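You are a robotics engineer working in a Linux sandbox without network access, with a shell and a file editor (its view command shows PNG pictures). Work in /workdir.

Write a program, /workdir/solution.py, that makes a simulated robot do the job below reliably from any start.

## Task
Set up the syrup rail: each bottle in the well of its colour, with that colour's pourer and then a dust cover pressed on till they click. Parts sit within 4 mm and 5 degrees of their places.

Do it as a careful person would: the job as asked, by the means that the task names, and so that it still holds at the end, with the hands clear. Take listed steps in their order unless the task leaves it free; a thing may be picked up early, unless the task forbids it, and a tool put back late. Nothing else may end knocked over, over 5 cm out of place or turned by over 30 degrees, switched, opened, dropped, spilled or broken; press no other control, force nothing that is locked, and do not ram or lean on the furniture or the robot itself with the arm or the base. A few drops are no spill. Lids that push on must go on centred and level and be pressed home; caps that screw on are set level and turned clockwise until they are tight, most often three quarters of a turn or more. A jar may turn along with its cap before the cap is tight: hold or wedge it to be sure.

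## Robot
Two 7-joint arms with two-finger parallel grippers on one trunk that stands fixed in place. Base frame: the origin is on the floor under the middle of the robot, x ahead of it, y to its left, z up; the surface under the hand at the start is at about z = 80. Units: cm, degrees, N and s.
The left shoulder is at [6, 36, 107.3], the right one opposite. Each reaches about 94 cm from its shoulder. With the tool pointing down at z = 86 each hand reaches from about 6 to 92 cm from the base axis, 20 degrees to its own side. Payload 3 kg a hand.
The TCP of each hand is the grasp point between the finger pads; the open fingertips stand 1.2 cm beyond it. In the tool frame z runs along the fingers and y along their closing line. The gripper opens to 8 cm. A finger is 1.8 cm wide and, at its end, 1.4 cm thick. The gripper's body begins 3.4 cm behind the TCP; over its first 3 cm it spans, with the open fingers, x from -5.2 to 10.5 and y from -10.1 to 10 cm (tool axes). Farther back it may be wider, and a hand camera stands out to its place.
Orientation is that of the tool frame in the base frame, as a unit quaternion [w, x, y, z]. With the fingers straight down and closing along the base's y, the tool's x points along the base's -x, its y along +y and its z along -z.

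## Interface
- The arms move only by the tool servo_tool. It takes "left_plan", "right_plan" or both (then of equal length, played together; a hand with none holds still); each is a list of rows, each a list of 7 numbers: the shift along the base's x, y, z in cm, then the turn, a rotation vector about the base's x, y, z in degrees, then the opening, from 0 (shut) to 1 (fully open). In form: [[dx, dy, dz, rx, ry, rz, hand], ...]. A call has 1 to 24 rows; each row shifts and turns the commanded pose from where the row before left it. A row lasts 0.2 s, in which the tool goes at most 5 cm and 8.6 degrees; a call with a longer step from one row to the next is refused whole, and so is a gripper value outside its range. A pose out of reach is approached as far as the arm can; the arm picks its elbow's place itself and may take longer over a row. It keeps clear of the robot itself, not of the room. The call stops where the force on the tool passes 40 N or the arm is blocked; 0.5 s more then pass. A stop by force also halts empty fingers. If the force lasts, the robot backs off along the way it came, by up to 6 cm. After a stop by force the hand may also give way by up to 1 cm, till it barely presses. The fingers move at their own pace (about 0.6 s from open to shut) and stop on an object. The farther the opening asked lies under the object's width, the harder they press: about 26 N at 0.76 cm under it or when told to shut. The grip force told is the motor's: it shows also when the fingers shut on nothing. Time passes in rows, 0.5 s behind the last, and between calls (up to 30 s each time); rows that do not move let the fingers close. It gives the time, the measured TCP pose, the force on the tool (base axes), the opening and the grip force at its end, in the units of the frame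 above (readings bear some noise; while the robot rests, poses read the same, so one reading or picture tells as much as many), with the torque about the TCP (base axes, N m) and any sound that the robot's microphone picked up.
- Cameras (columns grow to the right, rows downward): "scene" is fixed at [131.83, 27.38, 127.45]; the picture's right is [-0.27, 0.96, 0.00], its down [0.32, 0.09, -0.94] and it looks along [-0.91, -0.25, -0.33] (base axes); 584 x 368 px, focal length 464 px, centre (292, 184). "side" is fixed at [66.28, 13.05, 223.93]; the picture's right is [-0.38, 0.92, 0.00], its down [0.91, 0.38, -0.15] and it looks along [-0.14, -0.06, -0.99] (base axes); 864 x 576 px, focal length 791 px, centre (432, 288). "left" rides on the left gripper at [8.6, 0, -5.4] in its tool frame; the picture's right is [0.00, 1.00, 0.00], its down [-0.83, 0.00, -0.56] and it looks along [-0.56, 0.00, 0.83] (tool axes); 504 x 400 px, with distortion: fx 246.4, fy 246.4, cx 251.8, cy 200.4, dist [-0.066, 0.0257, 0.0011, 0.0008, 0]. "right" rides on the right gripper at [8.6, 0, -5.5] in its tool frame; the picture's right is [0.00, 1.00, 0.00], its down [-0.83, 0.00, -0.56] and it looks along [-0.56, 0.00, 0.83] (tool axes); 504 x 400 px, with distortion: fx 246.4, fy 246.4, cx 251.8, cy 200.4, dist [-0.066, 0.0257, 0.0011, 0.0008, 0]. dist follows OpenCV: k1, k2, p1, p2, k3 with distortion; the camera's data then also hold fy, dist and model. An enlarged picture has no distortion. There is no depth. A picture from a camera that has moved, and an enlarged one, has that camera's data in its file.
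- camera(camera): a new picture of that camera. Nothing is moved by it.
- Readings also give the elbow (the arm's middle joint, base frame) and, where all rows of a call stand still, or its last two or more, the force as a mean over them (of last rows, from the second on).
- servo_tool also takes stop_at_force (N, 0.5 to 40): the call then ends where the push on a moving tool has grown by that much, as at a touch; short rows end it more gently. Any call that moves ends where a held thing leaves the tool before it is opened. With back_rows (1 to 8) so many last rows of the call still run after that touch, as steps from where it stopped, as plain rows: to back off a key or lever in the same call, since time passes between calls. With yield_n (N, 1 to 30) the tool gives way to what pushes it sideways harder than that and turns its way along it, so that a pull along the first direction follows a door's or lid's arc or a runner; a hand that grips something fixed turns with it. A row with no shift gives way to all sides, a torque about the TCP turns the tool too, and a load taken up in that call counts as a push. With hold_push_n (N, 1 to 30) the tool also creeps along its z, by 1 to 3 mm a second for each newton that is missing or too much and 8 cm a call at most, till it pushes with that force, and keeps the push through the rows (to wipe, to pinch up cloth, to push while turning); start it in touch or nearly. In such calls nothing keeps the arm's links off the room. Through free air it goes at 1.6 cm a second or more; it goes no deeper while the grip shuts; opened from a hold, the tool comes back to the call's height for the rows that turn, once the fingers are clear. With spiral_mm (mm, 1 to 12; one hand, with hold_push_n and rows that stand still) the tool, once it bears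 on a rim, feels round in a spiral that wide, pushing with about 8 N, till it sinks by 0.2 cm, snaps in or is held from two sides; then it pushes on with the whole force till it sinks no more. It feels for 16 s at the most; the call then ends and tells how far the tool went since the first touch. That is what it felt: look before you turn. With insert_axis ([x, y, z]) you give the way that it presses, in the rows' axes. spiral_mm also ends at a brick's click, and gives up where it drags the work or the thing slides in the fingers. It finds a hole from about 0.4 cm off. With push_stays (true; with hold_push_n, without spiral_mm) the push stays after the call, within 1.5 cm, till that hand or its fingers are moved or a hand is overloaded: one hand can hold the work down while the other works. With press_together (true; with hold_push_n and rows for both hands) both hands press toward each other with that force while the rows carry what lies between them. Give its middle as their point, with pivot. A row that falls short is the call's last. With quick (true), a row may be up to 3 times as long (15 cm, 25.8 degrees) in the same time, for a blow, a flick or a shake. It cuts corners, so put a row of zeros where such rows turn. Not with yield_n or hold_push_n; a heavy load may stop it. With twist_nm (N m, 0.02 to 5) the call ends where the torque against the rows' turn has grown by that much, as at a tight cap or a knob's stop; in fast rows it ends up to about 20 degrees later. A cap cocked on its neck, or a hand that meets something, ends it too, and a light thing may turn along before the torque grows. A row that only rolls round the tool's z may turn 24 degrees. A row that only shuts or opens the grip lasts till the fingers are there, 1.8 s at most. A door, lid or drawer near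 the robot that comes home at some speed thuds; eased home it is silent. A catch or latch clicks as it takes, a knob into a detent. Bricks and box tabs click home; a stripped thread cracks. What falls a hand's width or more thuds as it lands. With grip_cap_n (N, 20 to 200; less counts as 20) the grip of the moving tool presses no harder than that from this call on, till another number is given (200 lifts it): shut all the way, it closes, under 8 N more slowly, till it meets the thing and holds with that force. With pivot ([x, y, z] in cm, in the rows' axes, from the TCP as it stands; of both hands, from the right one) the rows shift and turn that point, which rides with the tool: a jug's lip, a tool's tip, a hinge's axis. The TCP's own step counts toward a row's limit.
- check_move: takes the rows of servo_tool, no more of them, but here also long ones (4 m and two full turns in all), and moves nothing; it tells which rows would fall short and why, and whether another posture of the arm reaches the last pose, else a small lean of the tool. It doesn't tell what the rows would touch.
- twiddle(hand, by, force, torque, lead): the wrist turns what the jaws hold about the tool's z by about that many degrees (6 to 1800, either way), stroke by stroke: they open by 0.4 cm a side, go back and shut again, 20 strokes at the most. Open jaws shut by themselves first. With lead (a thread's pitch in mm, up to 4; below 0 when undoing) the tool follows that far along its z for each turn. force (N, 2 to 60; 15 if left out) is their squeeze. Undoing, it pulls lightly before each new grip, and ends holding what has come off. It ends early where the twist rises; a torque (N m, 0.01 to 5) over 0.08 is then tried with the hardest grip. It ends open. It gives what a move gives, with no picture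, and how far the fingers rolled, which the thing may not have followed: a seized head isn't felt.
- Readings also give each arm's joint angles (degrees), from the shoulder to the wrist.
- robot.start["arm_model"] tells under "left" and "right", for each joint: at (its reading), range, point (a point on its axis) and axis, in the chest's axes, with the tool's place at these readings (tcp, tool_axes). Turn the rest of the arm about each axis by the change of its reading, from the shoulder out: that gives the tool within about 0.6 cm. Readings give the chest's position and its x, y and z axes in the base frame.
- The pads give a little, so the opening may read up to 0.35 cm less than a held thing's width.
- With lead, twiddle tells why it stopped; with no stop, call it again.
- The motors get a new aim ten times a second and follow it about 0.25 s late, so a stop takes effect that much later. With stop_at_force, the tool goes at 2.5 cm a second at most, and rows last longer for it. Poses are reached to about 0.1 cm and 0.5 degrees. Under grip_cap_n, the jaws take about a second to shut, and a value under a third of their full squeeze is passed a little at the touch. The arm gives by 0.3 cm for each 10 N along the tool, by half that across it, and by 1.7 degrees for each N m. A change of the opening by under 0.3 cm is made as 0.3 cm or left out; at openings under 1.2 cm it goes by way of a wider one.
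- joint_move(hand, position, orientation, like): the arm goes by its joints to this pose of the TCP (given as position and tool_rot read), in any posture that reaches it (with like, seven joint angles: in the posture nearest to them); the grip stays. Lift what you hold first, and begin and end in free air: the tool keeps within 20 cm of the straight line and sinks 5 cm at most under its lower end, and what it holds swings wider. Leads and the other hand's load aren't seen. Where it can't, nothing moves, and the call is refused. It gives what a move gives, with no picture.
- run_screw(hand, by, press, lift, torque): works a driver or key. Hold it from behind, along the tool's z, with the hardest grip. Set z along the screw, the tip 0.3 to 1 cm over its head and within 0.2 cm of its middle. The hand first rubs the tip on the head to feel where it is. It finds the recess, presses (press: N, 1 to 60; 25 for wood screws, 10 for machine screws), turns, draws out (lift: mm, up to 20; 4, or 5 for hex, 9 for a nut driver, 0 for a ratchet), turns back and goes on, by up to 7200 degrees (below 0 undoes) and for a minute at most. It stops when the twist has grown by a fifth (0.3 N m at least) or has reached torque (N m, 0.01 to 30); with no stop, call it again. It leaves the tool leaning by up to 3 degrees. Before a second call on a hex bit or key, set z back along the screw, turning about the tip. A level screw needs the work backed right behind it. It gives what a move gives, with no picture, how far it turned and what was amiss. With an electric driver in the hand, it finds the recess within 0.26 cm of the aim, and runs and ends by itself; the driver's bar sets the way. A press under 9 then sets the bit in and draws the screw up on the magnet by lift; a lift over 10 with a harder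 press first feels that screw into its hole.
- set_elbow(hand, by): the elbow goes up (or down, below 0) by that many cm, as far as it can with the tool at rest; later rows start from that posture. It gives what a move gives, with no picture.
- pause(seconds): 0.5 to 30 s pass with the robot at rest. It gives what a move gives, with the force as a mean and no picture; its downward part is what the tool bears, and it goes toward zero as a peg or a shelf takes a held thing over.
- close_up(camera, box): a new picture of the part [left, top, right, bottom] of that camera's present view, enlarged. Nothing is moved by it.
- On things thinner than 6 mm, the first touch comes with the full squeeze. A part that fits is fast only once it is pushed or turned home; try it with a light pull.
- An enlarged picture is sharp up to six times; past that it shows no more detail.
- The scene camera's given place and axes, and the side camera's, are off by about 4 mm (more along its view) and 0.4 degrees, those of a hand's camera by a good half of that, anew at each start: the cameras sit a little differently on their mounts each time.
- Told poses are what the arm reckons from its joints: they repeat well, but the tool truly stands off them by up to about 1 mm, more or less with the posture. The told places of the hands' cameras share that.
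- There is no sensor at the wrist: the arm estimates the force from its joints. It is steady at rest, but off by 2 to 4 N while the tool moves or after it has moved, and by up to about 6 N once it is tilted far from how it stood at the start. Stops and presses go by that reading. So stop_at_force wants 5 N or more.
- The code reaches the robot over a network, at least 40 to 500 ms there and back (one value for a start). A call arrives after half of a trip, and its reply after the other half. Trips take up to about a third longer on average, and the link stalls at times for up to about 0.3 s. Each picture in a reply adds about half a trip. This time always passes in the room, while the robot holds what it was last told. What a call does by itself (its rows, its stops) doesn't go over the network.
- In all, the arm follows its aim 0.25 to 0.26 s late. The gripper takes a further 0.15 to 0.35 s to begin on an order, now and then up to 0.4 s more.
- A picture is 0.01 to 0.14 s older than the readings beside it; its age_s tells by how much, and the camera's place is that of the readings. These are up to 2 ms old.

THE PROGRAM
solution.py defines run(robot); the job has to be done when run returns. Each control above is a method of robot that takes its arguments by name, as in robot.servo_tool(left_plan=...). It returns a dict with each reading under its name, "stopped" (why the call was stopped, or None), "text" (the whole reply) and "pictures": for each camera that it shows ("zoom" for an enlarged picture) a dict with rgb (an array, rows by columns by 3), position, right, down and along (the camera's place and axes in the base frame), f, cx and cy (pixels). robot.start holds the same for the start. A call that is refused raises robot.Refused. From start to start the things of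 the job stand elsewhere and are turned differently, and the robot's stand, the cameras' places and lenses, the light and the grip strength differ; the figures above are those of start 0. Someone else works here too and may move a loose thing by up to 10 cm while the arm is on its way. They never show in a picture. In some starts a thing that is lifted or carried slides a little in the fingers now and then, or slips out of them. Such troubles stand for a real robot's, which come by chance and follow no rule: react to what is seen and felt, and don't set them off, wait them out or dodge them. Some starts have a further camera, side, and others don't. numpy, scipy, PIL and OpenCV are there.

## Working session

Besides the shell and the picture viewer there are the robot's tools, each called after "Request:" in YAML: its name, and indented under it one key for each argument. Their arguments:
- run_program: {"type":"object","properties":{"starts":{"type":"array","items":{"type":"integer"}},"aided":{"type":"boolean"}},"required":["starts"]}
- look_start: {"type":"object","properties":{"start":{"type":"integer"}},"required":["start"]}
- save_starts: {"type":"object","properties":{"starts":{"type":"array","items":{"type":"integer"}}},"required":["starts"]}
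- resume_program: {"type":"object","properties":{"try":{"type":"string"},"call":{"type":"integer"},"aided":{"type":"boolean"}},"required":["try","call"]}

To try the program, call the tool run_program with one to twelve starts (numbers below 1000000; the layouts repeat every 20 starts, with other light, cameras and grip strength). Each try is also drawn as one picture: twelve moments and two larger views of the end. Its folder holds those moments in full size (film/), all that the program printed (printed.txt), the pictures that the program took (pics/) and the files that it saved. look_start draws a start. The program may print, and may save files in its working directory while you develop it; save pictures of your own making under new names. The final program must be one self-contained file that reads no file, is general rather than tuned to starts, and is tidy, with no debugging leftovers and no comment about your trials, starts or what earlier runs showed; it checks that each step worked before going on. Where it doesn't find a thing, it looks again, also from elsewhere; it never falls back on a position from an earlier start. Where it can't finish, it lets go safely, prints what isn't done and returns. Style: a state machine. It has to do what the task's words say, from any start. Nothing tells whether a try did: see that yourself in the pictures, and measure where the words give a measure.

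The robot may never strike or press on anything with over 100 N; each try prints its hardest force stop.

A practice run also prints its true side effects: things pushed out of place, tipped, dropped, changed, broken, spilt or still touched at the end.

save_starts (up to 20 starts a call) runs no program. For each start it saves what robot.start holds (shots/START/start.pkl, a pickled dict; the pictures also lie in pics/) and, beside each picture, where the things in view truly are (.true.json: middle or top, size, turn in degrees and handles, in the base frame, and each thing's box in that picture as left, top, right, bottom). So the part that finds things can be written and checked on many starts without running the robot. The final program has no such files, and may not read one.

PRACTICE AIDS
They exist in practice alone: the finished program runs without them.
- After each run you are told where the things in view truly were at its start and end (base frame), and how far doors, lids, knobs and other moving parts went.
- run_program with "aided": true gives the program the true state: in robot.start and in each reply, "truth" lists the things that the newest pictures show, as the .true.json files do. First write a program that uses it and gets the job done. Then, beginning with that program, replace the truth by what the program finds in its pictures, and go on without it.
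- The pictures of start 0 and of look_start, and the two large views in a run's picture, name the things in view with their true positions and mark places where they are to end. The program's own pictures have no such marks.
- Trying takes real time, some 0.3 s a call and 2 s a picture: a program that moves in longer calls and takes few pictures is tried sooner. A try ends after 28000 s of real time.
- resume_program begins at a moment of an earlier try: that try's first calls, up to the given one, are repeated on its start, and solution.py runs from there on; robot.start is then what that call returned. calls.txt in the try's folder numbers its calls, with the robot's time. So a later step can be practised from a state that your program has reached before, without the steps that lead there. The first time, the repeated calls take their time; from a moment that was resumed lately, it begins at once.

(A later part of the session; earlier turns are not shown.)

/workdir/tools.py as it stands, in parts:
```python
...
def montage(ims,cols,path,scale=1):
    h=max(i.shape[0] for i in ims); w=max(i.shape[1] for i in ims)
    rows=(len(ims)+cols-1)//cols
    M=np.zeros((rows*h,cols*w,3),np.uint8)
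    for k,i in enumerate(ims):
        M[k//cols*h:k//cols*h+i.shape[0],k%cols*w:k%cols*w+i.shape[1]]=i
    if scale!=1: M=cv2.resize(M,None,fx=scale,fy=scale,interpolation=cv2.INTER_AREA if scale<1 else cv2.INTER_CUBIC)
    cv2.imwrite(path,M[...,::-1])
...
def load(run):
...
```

```bash
cd /workdir && cat src/60_job.py; cat mk.sh dev_wrap.py
```

```text
# ---------------------------------------------------------------- the job

class State(Enum):
    SURVEY = "survey"
    CALIBRATE = "calibrate"
    TAKE_STOCK = "take_stock"
    CHOOSE = "choose"
    LOCATE = "locate"
    PICK = "pick"
    CARRY = "carry"
    AIM = "aim"
    INSERT = "insert"
    PRESS = "press"
    RELEASE = "release"
    PUT_DOWN = "put_down"
    TRACE = "trace"
    RECOVER = "recover"
    INSPECT = "inspect"
    FINISH = "finish"
    END = "end"


class Job:
    """The state machine.  Each state is a method that returns the next state, or raises Trouble."""

    MOST_TRIES = 10                 # for one part
    MOST_TROUBLES = 40

    def __init__(self, robot):
        self.robot = robot
        self.arms = [Arm(robot, name) for name in ("left", "right")]
        self.stacks = {}            # for each colour: its well and the parts that are home in it
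        self.loose = []             # the other parts, as last seen
        self.rack = np.zeros((0, 4))
        self.mistaken = []          # what looked like a part from afar, but not from near by
        self.views, self.ground = {}, None
        self.calibrated = set()
        self.colour = self.part = self.plan = self.width = None
        self.lost = False
        self.to_seat = False        # whether the plan leads to the part's seat, or only to a free spot
        self.tries, self.surveys, self.troubles = Counter(), 0, 0

    def run(self):
        state = State.SURVEY
        while state is not State.END:
            try:
                state = getattr(self, state.value)()
            except (Trouble, self.robot.Refused) as trouble:
                print("Trouble in state %s: %s" % (state.name, trouble))
                self.troubles += 1
                if self.troubles > self.MOST_TROUBLES:
                    state = State.END if state is State.FINISH else State.FINISH
                else:
                    state = State.TRACE if isinstance(trouble, Dropped) else State.RECOVER
        self.report()

    def report(self):
        undone = ["%s of the %s well" % (kind.name, colour) for colour in COLOURS
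                  for kind in STACK[max(len(self.stacks.get(colour, ())), 1):]]
        print("Not done: " + ", ".join(undone) if undone else "The syrup rail is set up.")

    # ---- what is where

    @property
    def stack(self):
        return self.stacks[self.colour]

    @property
    def wells(self):
        return [stack[0] for stack in self.stacks.values()]

    def balls(self, *leaving_out):
        things = itertools.chain(self.loose, *self.stacks.values())
        return np.concatenate([self.rack, balls_of(thing for thing in things if thing not in leaving_out)])

    def seated(self, kind):
        """A part of this kind as it would stand on the present stack."""
        foot = at_height(self.stack[-1].foot, self.stack[0].foot[2] + kind.seat)
        return Thing(kind, None if kind is COVER else self.colour, foot)

    def reachable(self):
        """Places on the table that an arm can get at."""
        places = grid_round(np.zeros(3), 100)
        distances = np.min([apart(places, arm.shoulder) for arm in self.arms], 0)
        return places[(distances < 82) & (places[:, 0] > 30) & (abs(places[:, 1]) < 70)]

    def use(self, arm):
        """Makes room for one arm."""
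        for other in self.arms:
            if other is not arm:
                other.go_home(self.balls())
        self.arm = arm

    def look_at(self, thing, slants, distance=22.0, margin=2.5, **options):
        """Moves the camera to look at a thing.  Returns a wide view and a close one."""
        self.arm.travel(self.arm.viewpoint(thing.mark, distance, slants, self.balls(), **options), self.balls())
        wide = self.arm.look()
        return wide, self.arm.look_closely(wide, thing, margin)

    def plan_for(self, part, arms):
        """Plans the part's way to its seat, or failing that, to a free spot from which it can be taken anew."""
        self.plan = None
        if part.upright:
            self.plan = best_plan(arms, part, self.seated(part.kind).foot[None], self.balls(part), self.balls(part, *self.stack))
        self.to_seat = self.plan is not None
        if not self.to_seat:
            near = self.stack[0].foot if part.upright else part.foot
            self.plan = best_plan(arms, part, self.ground.free_spots(near, self.balls(part)), self.balls(part), self.balls(part))
        if not self.plan:
            raise Trouble("no hand can get at the %s" % part)

    # ---- the states: getting to know the table

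    def survey(self):
        """Looks the table over from above, each time from other places, and finds the rail."""
        shift = min(self.surveys, 1) * 7 * heading(137.0 * self.surveys)
        self.surveys, self.lost = self.surveys + 1, False
        for arm in sorted(self.arms, key=lambda arm: arm is not self.arm):
            self.use(arm)
            self.views[arm] = []
            for ahead, aside in ((46, 10), (58, -6), (60, -26), (44, -18)):
                point = at_height(arm.shoulder + [ahead, aside * arm.side, 0], TABLE) + shift
                arm.travel(arm.viewpoint(point, 42, (-10, 0), self.balls()), self.balls(), TABLE + 28)
                self.views[arm].append(arm.look())
        wells = find_wells(sum(self.views.values(), []), self.reachable())
        for well in wells:
            stack = self.stacks.setdefault(well.colour, [well])
            if apart(well.foot, stack[0].foot) > 1:
                for thing in stack:
                    thing.foot[:2] = well.foot[:2]
        if not self.stacks:
            raise Trouble("the rail is not to be seen")
        return State.CALIBRATE

    def calibrate(self):
        """Finds the error of each camera's mount by turning the hand above the wells."""
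        for arm in sorted(set(self.arms) - self.calibrated, key=lambda arm: arm is not self.arm):
            self.use(arm)
            near, second, *_ = sorted(self.wells, key=lambda well: apart(well.foot, arm.shoulder))
            outward = at_height(second.foot - arm.shoulder, 0)
            point = arm.shoulder + unit(outward) * min(np.linalg.norm(outward), 68)
            across = wrap(2 * azimuth(second.foot - near.foot) + 180) / 2
            views = []
            for turn, height in ((0, 32), (0, 20), (90, 20), (180, 20), (180, 30)):
                yaw = across + arm.side * turn
                arm.travel(np.array([*at_height(point, TABLE + height), yaw, 0, 0]), self.balls(), TABLE + 20)
                views.append(arm.look())
            arm.mount = calibrate(views, self.wells)
            arm.move(no_lower(arm.pose, TABLE + 30))
            for view in self.views[arm]:
                view.remount(arm.mount)
            self.calibrated.add(arm)
        return State.TAKE_STOCK

    def take_stock(self):
        """Finds the parts that are not home yet in the survey's views."""
        views, placed = sum(self.views.values(), []), sum(self.stacks.values(), [])
        self.ground = Ground(views)
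        for view in views:
            view.hide(balls_of(thing for thing in placed if thing.kind is not WELL))
        places = self.reachable()
        places = places[cdist(places[:, :2], [well.foot[:2] for well in self.wells]).min(1) > WELL.radius + 1]
        wanted = Counter((kind, None if kind is COVER else colour) for colour, stack in self.stacks.items()
                         for kind in STACK[len(stack):])
        found = []
        for (kind, colour), lying in itertools.product(wanted, (False, True)):
            found += search(kind, colour, views, places, lying, 4 + 3 * wanted[kind, colour])
        self.loose = []
        for thing in sorted(found, key=lambda thing: -thing.score * (1 if thing.upright else 0.75)):
            if (wanted[thing.kind, thing.colour] and not any(thing.overlaps(other) for other in placed + self.loose)
                    and not any(thing.kind is other.kind and apart(thing.mark, other.mark) < 2 for other in self.mistaken)
                    and (thing.kind is not BOTTLE or label_colour(thing, views) == thing.colour)):
                wanted[thing.kind, thing.colour] -= 1
                self.loose.append(thing)
        racked = np.array([thing.foot for thing in self.loose if thing.kind is POURER and thing.upright])
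        if len(racked) == len(COLOURS) and pdist(racked).max() < 20:
            ends = np.unravel_index(np.argmax(cdist(racked, racked)), (len(racked),) * 2)
            self.rack = np.array([[*at_height(racked[ends[0]] + part_way * (racked[ends[1]] - racked[ends[0]]), TABLE + 1.3), 2.2]
                                  for part_way in np.linspace(-0.1, 1.1, 12)])
        return State.CHOOSE

    # ---- the states: bringing one part home

    def choose(self):
        """Picks the next part: the lowest layer first, and in it the well that is farthest from the parts."""
        open_colours = [colour for colour, stack in self.stacks.items()
                        if len(stack) < len(STACK) and self.tries[colour, len(stack)] < self.MOST_TRIES]
        if not open_colours:
            return State.INSPECT
        layer = min(len(self.stacks[colour]) for colour in open_colours)
        supply = [thing for thing in self.loose if thing.kind is STACK[layer]]
        self.colour = max((colour for colour in open_colours if len(self.stacks[colour]) == layer),
                          key=lambda colour: sum(apart(self.stacks[colour][0].foot, thing.foot) for thing in supply))
        self.tries[self.colour, layer] += 1
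        parts = [thing for thing in supply if thing.colour in (self.colour, None)]
        if not parts:
            return State.SURVEY
        self.part = min(parts, key=lambda thing: apart(thing.foot, self.stack[0].foot) + 50 * (not thing.upright))
        try:
            self.plan_for(self.part, self.arms)
            self.use(self.plan.arm)
        except Trouble:
            self.use(min(self.arms, key=lambda arm: apart(arm.shoulder, self.part.foot)))
        return State.LOCATE

    def locate(self):
        """Looks closely at the part, at a slant and from straight above, and plans its way."""
        guess = self.part
        views = [self.look_at(guess, slants, 28 if guess.kind is BOTTLE else 22)[1] for slants in ((-25, 25), (0,))]
        places = grid_round(guess.mark, 2.5, 0.4)
        found = search(guess.kind, guess.colour, views, places, False, 2) + search(guess.kind, guess.colour, views, places, True, 3)
        found = [refine(thing, views, (0.2, 0.2, 0.3), (0, 0, 0) if thing.upright else (3, 3, 3), 0.08) for thing in found]
        part = max((thing for thing in found if abs(thing.balls[0, 2] - thing.balls[0, 3] - TABLE - 0.7) < 1.5),
                   key=lambda thing: thing.score * (1 if thing.upright else 0.75), default=replace(guess, score=0))
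        if part.upright and part.score:
            part.foot[2] = TABLE + min((0, BOARD, *part.kind.stands), key=lambda stand: abs(TABLE + stand - part.foot[2]))
            if apart(part.foot, guess.foot) > 0.8:
                views[1] = self.look_at(part, (0,), 28 if guess.kind is BOTTLE else 22)[1]
            seen = from_above(part, views[1], 0.6)
            part = replace(seen, foot=at_height(seen.foot, part.foot[2]), bend=bend_of(seen, views[1]) if seen.kind is POURER else None)
        self.loose.remove(guess)
        if part.score < 0.42 or (part.kind is BOTTLE and label_colour(part, views) != part.colour):
            self.mistaken.append(guess)
            return State.SURVEY
        self.part = part
        self.loose.append(part)
        self.plan_for(part, [self.arm])
        return State.PICK

    def pick(self):
        """Comes down round the part, feeling for anything in the way, and grips it."""
        arm, part = self.arm, self.part
        width = part.grip[1]
        arm.opening = width + part.kind.opening
        above = no_lower(self.plan.pick, np.max(part.balls[:, 2] + part.balls[:, 3]) + 2.2)
        arm.travel(above, self.balls())
        if arm.move(self.plan.pick, speed=5, force=9, rest=1) and arm.pose[2] > self.plan.pick[2] + 0.6:
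            raise Trouble("something is in the way of the fingers")
        arm.set_opening(0)
        if abs(arm.gap - width) > 0.3:
            arm.set_opening(width + part.kind.opening)
            raise Trouble("the fingers did not get the %s" % part)
        arm.take(part)
        self.loose.remove(part)
        self.width = arm.gap
        return State.CARRY if self.to_seat else State.PUT_DOWN

    def carry_to(self, goal):
        """Carries the upright part to a hand pose, round tall things and no higher than it has to."""
        arm, balls = self.arm, self.balls()
        lowest = max(TABLE + 2.5, TABLE + 16 - self.plan.grip)
        tall = balls[balls[:, 2] + balls[:, 3] > lowest + 4]
        line = self.ground.route(arm.held().foot, arm.held(goal).foot, tall, arm.load.kind.radius)
        poses = self.plan.holding(line + lowest * UP, np.linspace(arm.pose[3], goal[3], len(line)))
        lifts = np.arange(0.0, 30)
        clear = np.array([arm.clearance(shifted(poses, lift * UP), balls, 0) > 1.4 for lift in lifts])
        poses[:, 2] += ndimage.maximum_filter1d(lifts[np.argmax(clear, 0)], 3)
        arm.move(poses[0], speed=12)
        arm.move(*poses[1:])
        arm.travel(goal, balls)

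    def check_hold(self, view):
        """Raises Trouble if the part has slid in the fingers."""
        held = self.arm.held()
        fit = refine(held, [view], (0.3, 0.3, 0))
        if abs(self.arm.gap - self.width) > 0.25 or (held.kind is POURER and (fit.score < 0.15 or apart(fit.foot, held.foot) > 0.7)):
            raise Trouble("the %s has slid in the fingers" % held)

    def viewpoint_on_stack(self, shun=None):
        """A pose from which the top of the stack is seen from above, past the held part."""
        target, arm = self.stack[-1], self.arm
        if arm.load.kind is BOTTLE:
            return arm.viewpoint(target.mark, 25, (6,), self.balls(), (self.plan.pitch,), (-40, 0), shun)
        return arm.viewpoint(target.mark, 21 + (target.kind is BOTTLE) * 6, (0,), self.balls(), aims=(-24, -8), shun=shun)

    def carry(self):
        self.carry_to(self.viewpoint_on_stack())
        return State.AIM

    def aim(self):
        """Looks at the top of the stack from above, and at the part in the hand."""
        arm, target = self.arm, self.stack[-1]
        for again in (False, True):
            if again:
                arm.travel(self.viewpoint_on_stack(arm.pose[3]), self.balls())
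            wide = arm.look()
            self.check_hold(wide)
            seen = from_above(target, arm.look_closely(wide, target, 1.5), 1.2)
            if seen.score > 0.4:
                target.foot[:2] = seen.foot[:2]
                return State.INSERT
        self.lost = True
        raise Trouble("the %s is not where it was" % target)

    def insert(self):
        """Lowers the part into its seat; if it lands on the rim, tries again a little to each side."""
        arm, kind = self.arm, self.arm.load.kind
        home = self.plan.holding(self.seated(kind).foot, self.plan.place[3:4])[0]
        top = np.max(balls_of(self.stack) @ [0, 0, 1, 1]) - self.seated(kind).foot[2]
        arm.travel(shifted(home, (top + 1.7) * UP), self.balls())
        arm.clicked = False
        for offset in (0 * UP, *(0.25 * heading(home[3] + np.array([0, 180, 90, 270, 45, 135, 225, 315])))):
            arm.move(no_lower(shifted(home, offset), arm.pose[2]), speed=3, rest=1)
            arm.move(shifted(home, offset + (kind.entry + 0.6) * UP), speed=5, force=10) or arm.move(shifted(home, offset - 0.6 * UP), speed=1.5, force=12)
            if arm.clicked or arm.pose[2] < home[2] + 0.55 * kind.entry:
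                self.plan.place = shifted(home, offset)
                return State.PRESS if kind.clicks else State.RELEASE
            arm.move(shifted(arm.pose, 0.8 * UP), speed=5)
        raise Trouble("the %s does not go in" % arm.load)

    def press(self):
        """Presses the part down till it clicks."""
        arm = self.arm
        for force in (26, 30, 34):
            if not arm.clicked:
                arm.move(shifted(self.plan.place, -1.8 * UP), speed=1.5, force=force)
        if not arm.clicked:
            raise Trouble("the %s does not click" % arm.load)
        return State.RELEASE

    def let_go(self):
        arm = self.arm
        part, arm.load = arm.held(), None
        arm.set_opening(arm.gap + part.kind.opening)
        arm.move(no_lower(arm.pose, part.at(part.kind.height)[2] + 3.5), speed=12)
        return part

    def release(self):
        """Lets go of the part, which is home."""
        kind = self.arm.load.kind
        if self.arm.held().foot[2] > self.seated(kind).foot[2] + 0.5 and not self.arm.clicked:
            raise Trouble("the %s is not down" % self.arm.load)
        self.stack.append(self.seated(kind))
        self.let_go()
        return State.CHOOSE

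    # ---- the states: when something went wrong

    def put_down(self):
        """Stands the held part on a free spot of the cloth."""
        arm, plan, balls = self.arm, self.plan, self.balls()
        if self.to_seat:
            spots = self.ground.free_spots(arm.held().foot, balls)
            ranks, yaws = combinations(np.arange(len(spots)), YAWS)
            poses = plan.holding(spots[ranks], yaws)
            costs = end_costs(arm, shifted(poses, 3 * UP), balls, arm.gap + 2) + 0.3 * ranks + abs(yaws - arm.pose[3]) / 90
            plan.place, self.to_seat = poses[np.argmin(costs)], False
        above = shifted(plan.place, 4 * UP)
        if arm.held().upright:
            self.carry_to(above)
        else:
            arm.move(shifted(arm.pose, 3 * UP), speed=8)
            arm.travel(above, balls, TABLE + 14)
        arm.move(shifted(plan.place, -1.0 * UP), speed=2, force=7)
        part = self.let_go()
        self.loose.append(replace(part, foot=at_height(part.foot, TABLE), axis=UP, bend=None))
        return State.SURVEY if self.lost else State.CHOOSE

    def trace(self):
        """After a drop: sees whether the part has fallen into its seat."""
        self.arm.move(no_lower(shifted(self.arm.pose, 4 * UP), TABLE + 28))
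        self.arm.set_opening(8)
        self.mistaken = []
        return State.SURVEY

    def recover(self):
        """Backs away upwards, and frees the hand if it holds something."""
        arm = self.arm
        if arm.load:
            arm.move(shifted(arm.pose, 3 * UP), speed=8)
            return State.PUT_DOWN
        arm.move(no_lower(arm.pose, TABLE + 28))
        return State.CHOOSE if len(self.calibrated) == len(self.arms) and self.ground else State.SURVEY

    # ---- the states: the end

    def inspect(self):
        for self.colour in self.stacks:
            self.look_at(self.stack[-1], (0,), 24)
            self.look_at(self.stack[-1], (-25, 25), 24)
        return State.FINISH

    def finish(self):
        for arm in self.arms:
            arm.go_home(self.balls())
        return State.END


def run(robot):
    Job(robot).run()
#!/bin/bash
# mk.sh [dev] [extra.py]
cd /workdir; if [ "$1" = dev ]; then cat src/*.py dev_wrap.py $2 > solution.py; else cat src/*.py > solution.py; fi; python -c "import solution" && wc -l solution.py


# ======== dev only
import pickle as _pk, time as _tm, traceback as _tb
def _f(x):
    if isinstance(x,Thing): return '%s@%s%s s%.2f%s'%(x,np.round(x.foot,2).tolist(),'' if x.upright else ' ax%s'%np.round(x.axis,2).tolist(),x.score,'' if x.bend is None else ' b%d'%x.bend)
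    if isinstance(x,(np.ndarray,float)): return str(np.round(x,2).tolist())
    if isinstance(x,list): return '['+', '.join(map(_f,x))+']'
    return str(x)
class Recorder:
    def __init__(s,robot):
        s._r=robot; s.start=robot.start; s.Refused=robot.Refused; s.tag=''; s.n=0; s.truth=robot.start.get('truth'); s.t=0; s.job=None
        s.L=open('log.txt','w'); s.D=open('data.pkl','wb'); s.J=open('joints.txt','w')
    def log(s,*a): print('%6.1f #%d'%(s.t,s.n),*map(_f,a),file=s.L,flush=True)
    def __getattr__(s,name):
        f=getattr(s._r,name)
        def call(**k):
            s.n+=1; rep=f(**k); s.t=rep.get('t',s.t)
            if rep.get('pictures'):
                s.truth=rep.get('truth',s.truth)
                for key,p in rep['pictures'].items():
                    p=dict(p); p['png']=cv2.imencode('.jpg',p.pop('rgb'),[cv2.IMWRITE_JPEG_QUALITY,97,cv2.IMWRITE_JPEG_SAMPLING_FACTOR,cv2.IMWRITE_JPEG_SAMPLING_FACTOR_444])[1]
                    h=k.get('camera'); a=[a for a in s.job.arms if a.name==h][0]; q=a.rotation.as_quat()
                    _pk.dump(dict(tag=s.tag,n=s.n,h=h,key=key,p=p,truth=rep.get('truth'),pos=a.pose[:3],rot=[q[3],*q[:3]],gap=a.gap,mount=a.mount,load=a.load and (a.load.kind.name,a.load.colour,a.load.foot,a.load.axis)),s.D); s.D.flush()
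            sh=[v for k_,v in rep.items() if 'reach' in k_]
            if sh or rep.get('heard') or rep.get('stopped'):
                h='left' if 'left_plan' in k else 'right'
                s.log('     !',(rep.get('stopped') or '')[:60],rep.get('heard',''),str(sh or '')[:160],'z',rep[h+'_position'][2],'F',rep[h+'_ft_force'][2],'gap',rep[h+'_finger_gap'],rep[h+'_joint angles'] if sh else '')
            for h in('left','right'):
                if h+'_plan' in k: print(s.n,s.tag,h,rep[h+'_position'],rep[h+'_tool_rot'],rep[h+'_joint angles'],rep[h+'_finger_gap'],sep=';',file=s.J,flush=True)
            return rep
        return call
def _err(r,t):
    L=[x for x in (r.truth or []) if ('syrup bottle' if t.kind is BOTTLE else t.kind.name) in x['name']]
    if not L: return ''
    m=t.at(t.kind.height/2); x=min(L,key=lambda x:np.linalg.norm(x['centre']-m)); return 'err%s tilt%s %s'%(np.round(m-x['centre'],2).tolist(),x['tilt'],x['name'].split()[0])
def run(robot):
    r=Recorder(robot); job=r.job=Job(r); G=globals()
    def spy(name,show):
        f=G[name]
        def g(*a,**k):
            out=f(*a,**k); show(out,*a); return out
        G[name]=g
    spy('from_above',lambda o,t,*a:r.log('     above',o,'d',o.foot-t.foot,_err(r,o)))
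    spy('calibrate',lambda o,*a:r.log('     mount',o))
    ch=job.check_hold
    def check(view):
        h=job.arm.held(); f=refine(h,[view],(0.3,0.3,0)); r.log('     hold s%.2f'%f.score,f.foot-h.foot,'gap',job.arm.gap,_err(r,h)); return ch(view)
    job.check_hold=check
    for st in State:
        if st is State.END: continue
        def mk(st,f):
            def g():
                r.tag=st.name; t0=_tm.process_time()
                try: nx=f()
                except Exception as e:
                    r.log(st.name,'RAISED',repr(e))
                    if not isinstance(e,Trouble): r.log(_tb.format_exc())
                    raise
                x=[]
                if st is State.TAKE_STOCK: x=['\n   '+_f(t) for t in job.loose]
                if st is State.LOCATE and nx is State.PICK: p=job.plan; x=[job.part,_err(r,job.part),p.arm.name,'cost %.1f pitch %d yaws %d %d'%(p.cost,p.pitch,p.pick[3],p.place[3]),'' if job.to_seat else 'to spot %s'%p.place[:2]]
                if st is State.PICK: x=[job.arm.gap]
                if st is State.CHOOSE: x=[job.colour,job.part]
                if x or nx.name in('SURVEY','END'): r.log(st.name,'>',nx.name,*x,'cpu%.0f'%(_tm.process_time()-t0))
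                return nx
            return g
        setattr(job,st.value,mk(st,getattr(job,st.value)))
    if 'dev_setup' in G: G['dev_setup'](r,job)
    job.run()
```

```bash
cd /workdir && ls runs/013_start0 runs/013_start9; head -c 9000 runs/013_start0/log.txt
```

```text
runs/013_start0:
calls.txt
data.pkl
film
film.png
joints.txt
log.txt
pics
printed.txt
solution.py

runs/013_start9:
calls.txt
data.pkl
film
film.png
joints.txt
log.txt
pics
printed.txt
solution.py
  47.2 #28      mount [-0.05, 0.1, -0.23, -0.01, 0.03, 0.01]
  69.3 #41      mount [-0.21, -0.07, -0.18, 0.05, 0.07, 0.02]
  71.0 #42 TAKE_STOCK > CHOOSE 
   cover@[57.69, -19.32, 80.9] s0.64 
   cover@[60.56, -31.03, 80.9] s0.63 
   cover@[59.13, -25.14, 80.9] s0.59 
   cover@[62.07, -36.86, 80.9] s0.52 
   purple pourer@[50.91, -27.19, 81.3] s0.50 
   yellow pourer@[49.49, -21.39, 81.3] s0.49 
   purple bottle@[50.47, 32.11, 80.9] s0.49 
   red pourer@[52.38, -33.0, 81.3] s0.46 
   green pourer@[53.89, -38.81, 81.3] s0.45 
   red bottle@[59.41, 32.85, 80.9] s0.44 
   green bottle@[58.8, 41.99, 80.0] s0.38 
   yellow bottle@[49.62, 41.29, 80.0] s0.34 cpu52
  71.0 #42 CHOOSE > LOCATE purple purple bottle@[50.47, 32.11, 80.9] s0.49 cpu0
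 105.8 #48      above purple bottle@[50.57, 32.18, 80.9] s0.75 d [-0.01, -0.02, 0.0] err[-0.03, -0.02, 0.05] tilt0 violet
 105.8 #48 LOCATE > PICK purple bottle@[50.57, 32.18, 80.9] s0.75 err[-0.03, -0.02, 0.05] tilt0 violet left cost 0.1 pitch 0 yaws 130 130  cpu2
 115.5 #51 PICK > CARRY 3.19 cpu0
 122.4 #56      hold s0.67 [0.02, -0.11, 0.0] gap 3.19 err[-0.05, 0.05, -0.0] tilt0 violet
 122.4 #57      above purple well@[61.74, -7.17, 81.23] s0.90 d [-0.01, 0.05, 0.43] 
 135.9 #63      ! stopped in row 17 (left hand): the force on the tool changed   z 95.87 F -3.8 gap 3.19 
 139.2 #65 CHOOSE > LOCATE green green bottle@[58.8, 41.99, 80.0] s0.38 cpu0
 145.5 #71      above green bottle@[58.88, 41.86, 80.88] s0.74 d [0.01, 0.0, -0.02] err[-0.02, 0.06, 0.03] tilt0 mint
 145.5 #71 LOCATE > PICK green bottle@[58.88, 41.86, 80.9] s0.74 err[-0.02, 0.06, 0.05] tilt0 mint left cost 0.0 pitch 0 yaws 60 60  cpu2
 155.9 #74 PICK > CARRY 3.05 cpu0
 163.8 #79      hold s0.53 [-0.04, -0.05, 0.0] gap 3.05 err[0.07, 0.02, 0.01] tilt0 mint
 163.8 #80      above green well@[62.28, 0.82, 81.07] s0.86 d [-0.02, 0.0, 0.27] 
 178.2 #86 CHOOSE > LOCATE yellow yellow bottle@[49.62, 41.29, 80.0] s0.34 cpu0
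 184.1 #92      above yellow bottle@[49.93, 41.16, 81.01] s0.76 d [-0.0, -0.01, 0.11] err[0.03, 0.06, 0.16] tilt0 honey
 184.1 #92 LOCATE > PICK yellow bottle@[49.93, 41.16, 80.9] s0.76 err[0.03, 0.06, 0.05] tilt0 honey left cost 0.0 pitch 0 yaws 80 80  cpu2
 193.3 #95 PICK > CARRY 3.16 cpu0
 201.0 #100      hold s0.64 [-0.08, 0.02, 0.0] gap 3.16 err[-0.01, -0.02, 0.0] tilt0 honey
 201.0 #101      above yellow well@[62.78, 8.8, 81.03] s0.84 d [-0.01, 0.01, 0.23] 
 213.8 #107      ! stopped in row 17 (left hand): the force on the tool changed   z 95.82 F -3.8 gap 3.16 
 217.1 #109 CHOOSE > LOCATE red red bottle@[59.41, 32.85, 80.9] s0.44 cpu0
 222.5 #115      above red bottle@[59.58, 32.89, 80.84] s0.73 d [0.01, -0.04, -0.06] err[-0.02, -0.01, -0.01] tilt0 grenadine
 222.5 #115 LOCATE > PICK red bottle@[59.58, 32.89, 80.9] s0.73 err[-0.02, -0.01, 0.05] tilt0 grenadine left cost 0.0 pitch 0 yaws 130 130  cpu2
 232.1 #118 PICK > CARRY 3.25 cpu0
 237.4 #122      hold s0.66 [0.12, -0.03, 0.0] gap 3.25 err[-0.03, 0.01, 0.07] tilt1 grenadine
 237.4 #123      above red well@[63.23, 16.79, 81.19] s0.90 d [-0.03, 0.0, 0.39] 
 247.0 #127      ! stopped in row 17 (left hand): the force on the tool changed   z 95.83 F -4.1 gap 3.25 
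 254.9 #131 CHOOSE > LOCATE red red pourer@[52.38, -33.0, 81.3] s0.46 cpu0
 259.9 #137      above red pourer@[52.44, -33.06, 81.08] s0.89 d [0.02, -0.01, -0.22] err[-0.06, 0.14, -0.27] tilt0 red
 259.9 #137 LOCATE > PICK red pourer@[52.44, -33.06, 81.3] s0.89 b-163 err[-0.06, 0.14, -0.05] tilt0 red right cost 8.0 pitch 15 yaws -110 30  cpu1
 268.5 #140 PICK > CARRY 0.81 cpu0
 279.7 #145      hold s0.42 [0.0, -0.11, 0.0] gap 0.81 err[-0.11, 0.17, -0.07] tilt5 red
 279.7 #146      above red bottle@[63.06, 16.81, 80.66] s0.78 d [-0.17, 0.02, -0.14] err[-0.14, 0.11, -0.09] tilt0 grenadine
 290.4 #151      !  snap  z 101.03 F 29.5 gap 0.81 
 300.3 #155 CHOOSE > LOCATE yellow yellow pourer@[49.49, -21.39, 81.3] s0.49 cpu0
 309.3 #161      above yellow pourer@[49.57, -21.51, 81.21] s0.86 d [0.01, 0.05, 0.31] err[0.07, -0.01, -0.14] tilt0 yellow
 309.3 #161 LOCATE > PICK yellow pourer@[49.57, -21.51, 80.9] s0.86 b-161 err[0.07, -0.01, -0.45] tilt0 yellow left cost 1.7 pitch 0 yaws 140 140  cpu1
 320.8 #164 PICK > CARRY 0.81 cpu0
 327.4 #168      hold s0.50 [0.09, -0.19, 0.0] gap 0.81 err[-0.03, 0.07, -0.4] tilt15 yellow
 327.4 #169      above yellow bottle@[62.78, 8.86, 80.32] s0.76 d [0.01, 0.05, -0.48] err[-0.02, -0.04, -0.43] tilt0 honey
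 339.0 #174      ! stopped in row 6 (left hand): the force on the tool changed  snap  z 100.89 F 1.4 gap 0.81 
 346.1 #177 CHOOSE > LOCATE green green pourer@[53.89, -38.81, 81.3] s0.45 cpu0
 351.2 #183      above green pourer@[53.79, -38.86, 81.05] s0.87 d [-0.01, -0.03, 0.15] err[-0.11, 0.14, -0.3] tilt0 green
 351.2 #183 LOCATE > PICK green pourer@[53.79, -38.86, 80.9] s0.87 b-171 err[-0.11, 0.14, -0.45] tilt0 green right cost 1.2 pitch 0 yaws -190 -220  cpu1
 362.1 #186 PICK > CARRY 0.81 cpu0
 370.7 #190      hold s0.48 [-0.05, -0.21, 0.0] gap 0.81 err[-0.07, 0.19, -0.31] tilt15 green
 370.7 #191      above green bottle@[62.03, 0.95, 80.11] s0.71 d [-0.24, 0.14, -0.69] err[-0.17, 0.15, -0.64] tilt0 mint
 381.6 #196      ! stopped in row 6 (right hand): the force on the tool changed snap  z 100.87 F 0.7 gap 0.81 
 384.8 #198 CHOOSE > LOCATE purple purple pourer@[50.91, -27.19, 81.3] s0.50 cpu0
 391.3 #205      above purple pourer@[50.9, -27.24, 81.02] s0.90 d [-0.0, 0.0, -0.28] err[-0.1, 0.06, -0.33] tilt0 purple
 391.3 #205 LOCATE > PICK purple pourer@[50.9, -27.24, 81.3] s0.90 b-166 err[-0.1, 0.06, -0.05] tilt0 purple right cost 0.3 pitch 0 yaws -160 -140  cpu1
 401.3 #208 PICK > CARRY 0.81 cpu0
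 408.5 #212      hold s0.50 [-0.11, 0.18, 0.0] gap 0.81 err[-0.04, -0.06, -0.02] tilt15 purple
 408.5 #213      above purple bottle@[61.62, -7.12, 80.34] s0.75 d [-0.12, 0.05, -0.46] err[-0.08, 0.08, -0.41] tilt0 violet
 418.8 #217      ! stopped in row 12 (right hand): the force on the tool change   z 101.43 F 0.4 gap 0.81 
 420.8 #218      ! stopped in row 7 (right hand): the force on the tool changed snap  z 101.3 F 0.0 gap 0.81 
 428.2 #221 CHOOSE > LOCATE red cover@[57.69, -19.32, 80.9] s0.64 cpu0
 436.3 #227      above cover@[57.8, -19.43, 80.91] s0.90 d [-0.0, -0.02, 0.01] err[0.0, -0.03, 0.06] tilt0 clear
 436.3 #227 LOCATE > PICK cover@[57.8, -19.43, 80.9] s0.90 err[0.0, -0.03, 0.05] tilt0 clear left cost 2.3 pitch 0 yaws 120 120  cpu1
 447.1 #230 PICK > CARRY 3.33 cpu0
 450.5 #232      !   ['row 4 (row 4: the arm is stretched; short by 3.2 cm and 1.0 degrees)'] z 101.24 F -1.9 gap 3.33 [58.3, 73.0, -71.7, 27.7, 66.4, 96.7, -30.8]
 450.5 #232 CARRY RAISED Trouble('the left arm fell short')
 452.1 #233      !   ['row 2 (row 2: the arm is stretched; short by 1.5 cm and 0.0 degrees)'] z 102.73 F -2.1 gap 3.33 [56.7, 72.1, -70.3, 24.9, 65.1, 97.6, -29.5]
 452.1 #233 RECOVER RAISED Trouble('the left arm fell short')
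 453.5 #234      !   ['row 1 (row 1: the arm is stretched; short by 0.9 cm and 0.0 degrees)'] z 103.45 F -2.3 gap 3.33 [56.7, 66.4, -53.3, 29.4, 47.8, 94.1, -29.2]
 453.5 #234 RECOVER RAISED Trouble('the left arm fell short')
 454.6 #235      !   ['row 1 (row 1: the arm is stretched; short by 0.8 cm and 0.0 degrees)'] z 104.1 F -1.6 gap 3.33 [55.1, 67.2, -53.5, 25.9, 48.4, 95.8, -28.2]
 454.6 #235 RECOVER RAISED Trouble('the left arm fell short')
 455.9 #236      !   ['row 1 (row 1: the arm is stretched; short by 0.7 cm and 0.0 degrees)'] z 104.9 F -2.1 gap 3.33 [55.4, 65.5, -51.2, 27.4, 45.8, 95.6, -28.5]
 455.9 #236 RECOVER RAISED Trouble('the left arm fell short')
 457.1 #237      !   ['row 1 (row 1: the arm is stretched; short by 0.8 cm and 0.0 degrees)'] z 105.59 F -2.2 gap 3.33 [55.0, 65.3, -51.1, 26.2, 45.7, 96.6, -28.4]
 457.1 #237 RECOVER RAISED Trouble('the left arm fell short')
 458.3 #238      !   ['row 1 (row 1: the arm is stretched; short by 0.8 cm and 0.0 degrees)'] z 106.31 F -2.4 gap 3.33 [54.7, 64.7, -50.4, 25.8, 44.9, 97.1, -28.2]
 458.3 #238 RECOVER RAISED Trouble('the left arm fell short')
 459.6 #239      !   ['row 1 (row 1: the arm is stretched; short by 0.8 cm and 0.0 degrees)'] z 107.06 F -2.0 gap 3.33 [54.1, 62.5, -44.4, 27.4, 39.2, 96.3, -28.0]
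 459.6 #239 RECOVER RAISED Trouble('the left arm fell short')
 460.7 #240      !   ['row 1 (row 1: the arm is stretched; short by 0.8 cm and 0.0 degrees)'] z 107.71 F -1.4 gap 3.33 [53.2, 62.6, -43.7, 25.4, 38.8, 97.5, -27.4]
 460.7 #240 RECOVER RAISED Trouble('the left arm fell short')
 462.0 #241      !   ['row 1 (row 1: the arm is stretched; short by 0.8 cm and 0.0 degrees)'] z 108.31 F -1.8 gap 3.33 [53.4, 61.3, -42.2, 26.8, 36.9, 97.4, -27.6]
 462.0 #241 RECOVER RAISED Trouble('the left arm fell short')
 463.1 #242      !   ['row 1 (row 1: the arm is stretched; short by 0.8 cm and 0.0 degrees)'] z 109.02 F -0.7 gap 3.33 [52.7, 61.2, -41.4, 25.4, 36.3, 98.4, -27.1]
 463.1 #242 RECOVER RAISED Trouble('the left arm fell short')
 464.2 #243      !   ['row 1 (row 1: the arm is stretched; short by 0
```

```bash
cd /workdir && cat dv.py tools.py t8.py; grep -n "CARRY" runs/013_start0/joints.txt | tail -8; grep -n "PICK" runs/013_start0/joints.txt | tail -5
```

```text
import glob,time,sys
from tools import load,montage,start,truth
for f in sorted(glob.glob('src/*.py')): exec(compile(open(f).read(),f,'exec'))
def rot_q(q): return Rotation.from_quat([q[1],q[2],q[3],q[0]])
CAMT=np.array([[0,1,0],[-0.829,0,-0.559],[-0.559,0,0.829]])
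def tool_of(d):
    if d.get('pos') is not None: return np.array(d['pos']),rot_q(d['rot']).as_matrix()
    A=np.array([d['p'][k] for k in('right','down','along')],float)
    return None,A
def mkview(d,mount=np.zeros(6),wide=None,gap=None):
    hand=None
    if d['h'] in('left','right'):
        if d.get('pos') is not None: pos,R=np.array(d['pos']),rot_q(d['rot']).as_matrix()
        else:
            p=(wide or d)['p']; A=np.array([p[k] for k in('right','down','along')],float); R=A.T@CAMT; pos=p['position']-R@[8.6,0,-5.45]
        hand=pos+corners_of(hand_boxes(gap or d.get('gap') or 8)[:4]+np.array([-.1,.1])[:,None])@R.T
    return View(d["p"],d.get("mount",mount) if not np.any(mount) else mount,() if hand is None else hand)
NAMES={'grenadine':'red','honey':'yellow','mint':'green','violet':'purple'}
def true_things(T):
    out=[]
    for t in T:
        n=t['name']; c=np.array(t['centre'])
        if n=='syrup rail':
            for k,col in zip((-1.5,-.5,.5,1.5),COLOURS): out.append(Thing(WELL,col,at_height(c+k*7.95*heading(t['yaw']),80.8)))
            continue
        if n.endswith('syrup bottle'): kind,col=BOTTLE,NAMES[n.split()[0]]
        elif n.endswith(' pourer'): kind,col=POURER,n.split()[0]
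        elif 'dust cover' in n: kind,col=COVER,None
        else: continue
        th=Thing(kind,col,c-UP*kind.height/2); th.t=t; th.c=c; out.append(th)
    return out
def draw(view,things,colour=(255,0,255),im=None):
    im=view.picture['rgb'].copy() if im is None else im
    for t in things:
        for p in t.kind.pieces:
            P,c=outline(p,t.foot[None],t.axis[None],view.eye,8); q=view.project(P)[0]
            for i in np.nonzero(c[0])[0]+1: cv2.line(im,tuple((q[i]*16).astype(int).tolist()),tuple((q[i+1]*16).astype(int).tolist()),colour,1,cv2.LINE_AA,4)
    return im
R9=[f'009_start{s}' for s in (8,9,10,14,15,16,18,19)]; R12=[f'012_start{s}' for s in (21,22,23,25,26,27)]
import pickle,json,glob,numpy as np
def truth(s):
    out={}
    L=[]
    for f in sorted(glob.glob(f'shots/{s}/pics/*.true.json')):
        for t in json.load(open(f))['things']:
            key=(t['name'],tuple(t['centre']))
            if key not in out: out[key]=t
    return list(out.values())
def start(s): return pickle.load(open(f'shots/{s}/start.pkl','rb'))
import cv2
def montage(ims,cols,path,scale=1):
    h=max(i.shape[0] for i in ims); w=max(i.shape[1] for i in ims)
    rows=(len(ims)+cols-1)//cols
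    M=np.zeros((rows*h,cols*w,3),np.uint8)
    for k,i in enumerate(ims):
        M[k//cols*h:k//cols*h+i.shape[0],k%cols*w:k%cols*w+i.shape[1]]=i
    if scale!=1: M=cv2.resize(M,None,fx=scale,fy=scale,interpolation=cv2.INTER_AREA if scale<1 else cv2.INTER_CUBIC)
    cv2.imwrite(path,M[...,::-1])
from lib import project
def ray(p,uv):
    uv=np.atleast_2d(np.asarray(uv,float))
    x=(uv[:,0]-p['cx'])/p['f']; y=(uv[:,1]-p['cy'])/p.get('fy',p['f'])
    if p.get('dist') is not None:
        n=cv2.undistortPoints(np.stack([x,y],-1)[:,None],np.eye(3),np.array(p['dist'],float))[:,0]; x,y=n.T
    return x[:,None]*np.array(p['right'])+y[:,None]*np.array(p['down'])+np.array(p['along'])
def onz(p,uv,z):
    d=ray(p,uv); return np.array(p['position'])+d*((z-p['position'][2])/d[:,2])[:,None]
def ortho(p,c,z,half,res=0.02):
    g=np.arange(-half,half+1e-6,res)
    X=np.stack([c[0]+g[:,None]+0*g[None],c[1]+g[None]+0*g[:,None],np.full((len(g),len(g)),z)],-1)
    uv=project(p,X).astype(np.float32)
    return cv2.remap(p['rgb'],uv[...,0],uv[...,1],cv2.INTER_LINEAR)
def vert(p,c,half,z0,z1,res=0.02):
    d=np.array(c[:2])-p['position'][:2]; d/=np.linalg.norm(d); s=np.array([d[1],-d[0]])
    g=np.arange(-half,half+1e-6,res); zz=np.arange(z1,z0,-res)
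    X=np.zeros((len(zz),len(g),3)); X[...,0]=c[0]+s[0]*g; X[...,1]=c[1]+s[1]*g; X[...,2]=zz[:,None]
    uv=project(p,X).astype(np.float32)
    return cv2.remap(p['rgb'],uv[...,0],uv[...,1],cv2.INTER_LINEAR)
def grid(im,step):
    im=im.copy(); im[::step,::2]=(0,255,255); im[::2,::step]=(0,255,255); return im
def load(run):
    out=[]
    with open(f'runs/{run}/data.pkl','rb') as f:
        while True:
            try: d=pickle.load(f)
            except EOFError: break
            d['p']['rgb']=cv2.imdecode(d['p'].pop('png'),1); out.append(d)
    return out
from dv import *
class R: pass
for s in range(int(sys.argv[1]),int(sys.argv[2])):
    r=R(); r.start=start(s); J=Job(r); T=true_things(truth(s)); t0=time.time()
    for a in J.arms: a.gap=0
    J.stacks={t.colour:[t] for t in T if t.kind is WELL}; J.loose=[t for t in T if t.kind is not WELL]
    P=[t for t in J.loose if t.kind is POURER]; n=np.cross(unit(P[0].foot-P[1].foot),UP); n*=-np.sign(n[0])
    for t in P: t.bend=azimuth(n)
    J.use=lambda a:None; out=''
    if len(J.loose)<12: print(s,'missing'); continue
    J.ground=R(); J.ground.free_spots=lambda *a:np.zeros((0,3))
    for k in range(12):
        J.choose(); p=J.plan
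        if p is None: out+=' NONE'
        else:
            st,tw,be=[x for x in p.arm.posture(np.array([p.pick,p.place]))[2:5]]
            out+=' %s%d:%.0f'%(p.arm.name[0],p.pitch,p.cost)+('(s%d/%d t%d b%d c%.1f/%.1f)'%(*st,tw[0],be[0],p.arm.clearance(p.pick[None],J.balls(J.part),J.part.grip[1]+J.part.kind.opening)[0],p.arm.clearance(p.place[None],J.balls(J.part,*J.stack),J.part.grip[1]+J.part.kind.opening)[0]) if k in(4,8) else '')
        J.loose.remove(J.part); J.stack.append(J.seated(J.part.kind))
    print(s,out,'%.0fs'%(time.time()-t0))
129:187;CARRY;right;[53.88, -38.91, 96.25];[-0.001, 0.089, 0.996, -0.002];[43.1, -3.7, -46.6, 139.1, -4.2, 43.6, 9.9];0.81
130:188;CARRY;right;[65.09, -4.06, 100.23];[0.001, 0.499, 0.867, 0.002];[65.6, 32.8, -45.5, 93.6, 25.4, 64.3, 73.2];0.81
131:189;CARRY;right;[65.73, -5.21, 108.2];[-0.113, 0.498, 0.858, 0.063];[56.7, 29.3, -43.3, 84.3, 34.7, 79.8, 68.6];0.81
145:209;CARRY;right;[50.91, -27.28, 96.31];[-0.001, -0.174, 0.985, 0.002];[77.0, -14.8, -66.5, 142.8, -19.0, 44.9, 4.9];0.81
146:210;CARRY;right;[65.31, -11.51, 96.18];[-0.001, 0.422, 0.907, -0.002];[72.6, 38.5, -59.4, 102.2, 37.3, 61.8, 49.7];0.81
147:211;CARRY;right;[66.22, -12.54, 108.17];[-0.118, 0.421, 0.898, 0.055];[61.5, 32.5, -58.1, 86.6, 39.7, 86.1, 49.4];0.81
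161:231;CARRY;left;[57.84, -19.42, 96.27];[0.0, 0.501, 0.866, 0.0];[83.3, 71.9, -77.4, 62.1, 68.2, 87.8, -36.5];3.33
162:232;CARRY;left;[64.41, -17.4, 101.24];[0.001, 0.52, 0.854, -0.003];[58.3, 73.0, -71.7, 27.7, 66.4, 96.7, -30.8];3.33
143:207;PICK;right;[50.86, -27.17, 86.48];[0.002, -0.174, 0.985, -0.001];[71.7, 14.1, -57.2, 145.0, 24.4, 29.2, -26.2];3.22
144:208;PICK;right;[50.86, -27.16, 86.48];[0.002, -0.174, 0.985, -0.001];[71.7, 14.1, -57.2, 145.0, 24.4, 29.2, -26.2];0.81
158:228;PICK;left;[57.79, -19.45, 91.21];[0.001, 0.501, 0.866, -0.002];[84.1, 74.9, -75.0, 64.7, 70.1, 83.4, -37.6];4.73
159:229;PICK;left;[57.67, -19.45, 86.68];[-0.003, 0.501, 0.865, 0.001];[83.6, 77.4, -71.9, 64.8, 70.4, 79.9, -37.6];4.73
160:230;PICK;left;[57.68, -19.46, 86.7];[-0.003, 0.501, 0.865, 0.001];[83.6, 77.3, -71.9, 64.8, 70.4, 79.9, -37.6];3.33
```

```bash
cd /workdir && for r in 013_start0 013_start9; do grep PICK runs/$r/joints.txt | awk -F';' 'NR%3==0{print $1,$3,$4,$7}' | head -4; done; grep -h -A3 "LOCATE > PICK.*bottle" runs/013_start9/log.txt | grep -v above | cut -c1-150 | head -12
cat > v1.py <<'E'
from dv import *
D=[d for d in load('013_start9') if d['tag']=='INSPECT']
print(len(D),[d['p']['rgb'].shape for d in D[:4]])
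montage([cv2.resize(d['p']['rgb'],None,fx=300/max(d['p']['rgb'].shape),fy=300/max(d['p']['rgb'].shape)) for d in D],4,'m.png')
E
python v1.py
```

```text
51 left [50.59, 32.2, 95.95] 3.19
74 left [58.88, 41.88, 95.85] 3.05
95 left [49.87, 41.13, 95.96] 3.16
118 left [59.61, 32.79, 95.92] 3.25
54 left [50.97, 32.3, 95.87] 3.31
74 left [59.57, 41.75, 95.92] 3.28
94 left [50.53, 41.34, 95.83] 3.02
114 left [59.96, 32.87, 95.88] 3.17
 103.8 #51 LOCATE > PICK purple bottle@[50.98, 32.31, 80.9] s0.80 err[-0.02, -0.09, 0.05] tilt0 violet left cost 0.0 pitch 0 yaws 140 140  cpu2
 113.3 #54 PICK > CARRY 3.31 cpu0
 120.6 #58      hold s0.63 [0.11, 0.04, 0.0] gap 3.31 err[-0.11, -0.08, -0.01] tilt1 violet
--
 139.3 #71 LOCATE > PICK green bottle@[59.52, 41.77, 80.9] s0.78 err[0.02, -0.03, 0.05] tilt0 mint left cost 0.0 pitch 0 yaws 120 120  cpu2
 148.0 #74 PICK > CARRY 3.28 cpu0
 154.2 #78      hold s0.64 [0.1, -0.05, 0.0] gap 3.28 err[-0.1, -0.04, -0.02] tilt0 mint
--
 170.7 #91 LOCATE > PICK yellow bottle@[50.53, 41.3, 80.9] s0.82 err[0.03, 0.0, 0.05] tilt0 honey left cost 0.0 pitch 0 yaws 70 70  cpu2
 180.5 #94 PICK > CARRY 3.02 cpu0
 185.3 #98      hold s0.61 [-0.14, 0.02, 0.0] gap 3.02 err[-0.08, -0.09, 0.04] tilt0 honey
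--
16 [(400, 504, 3), (396, 504, 3), (400, 504, 3), (396, 504, 3)]
```

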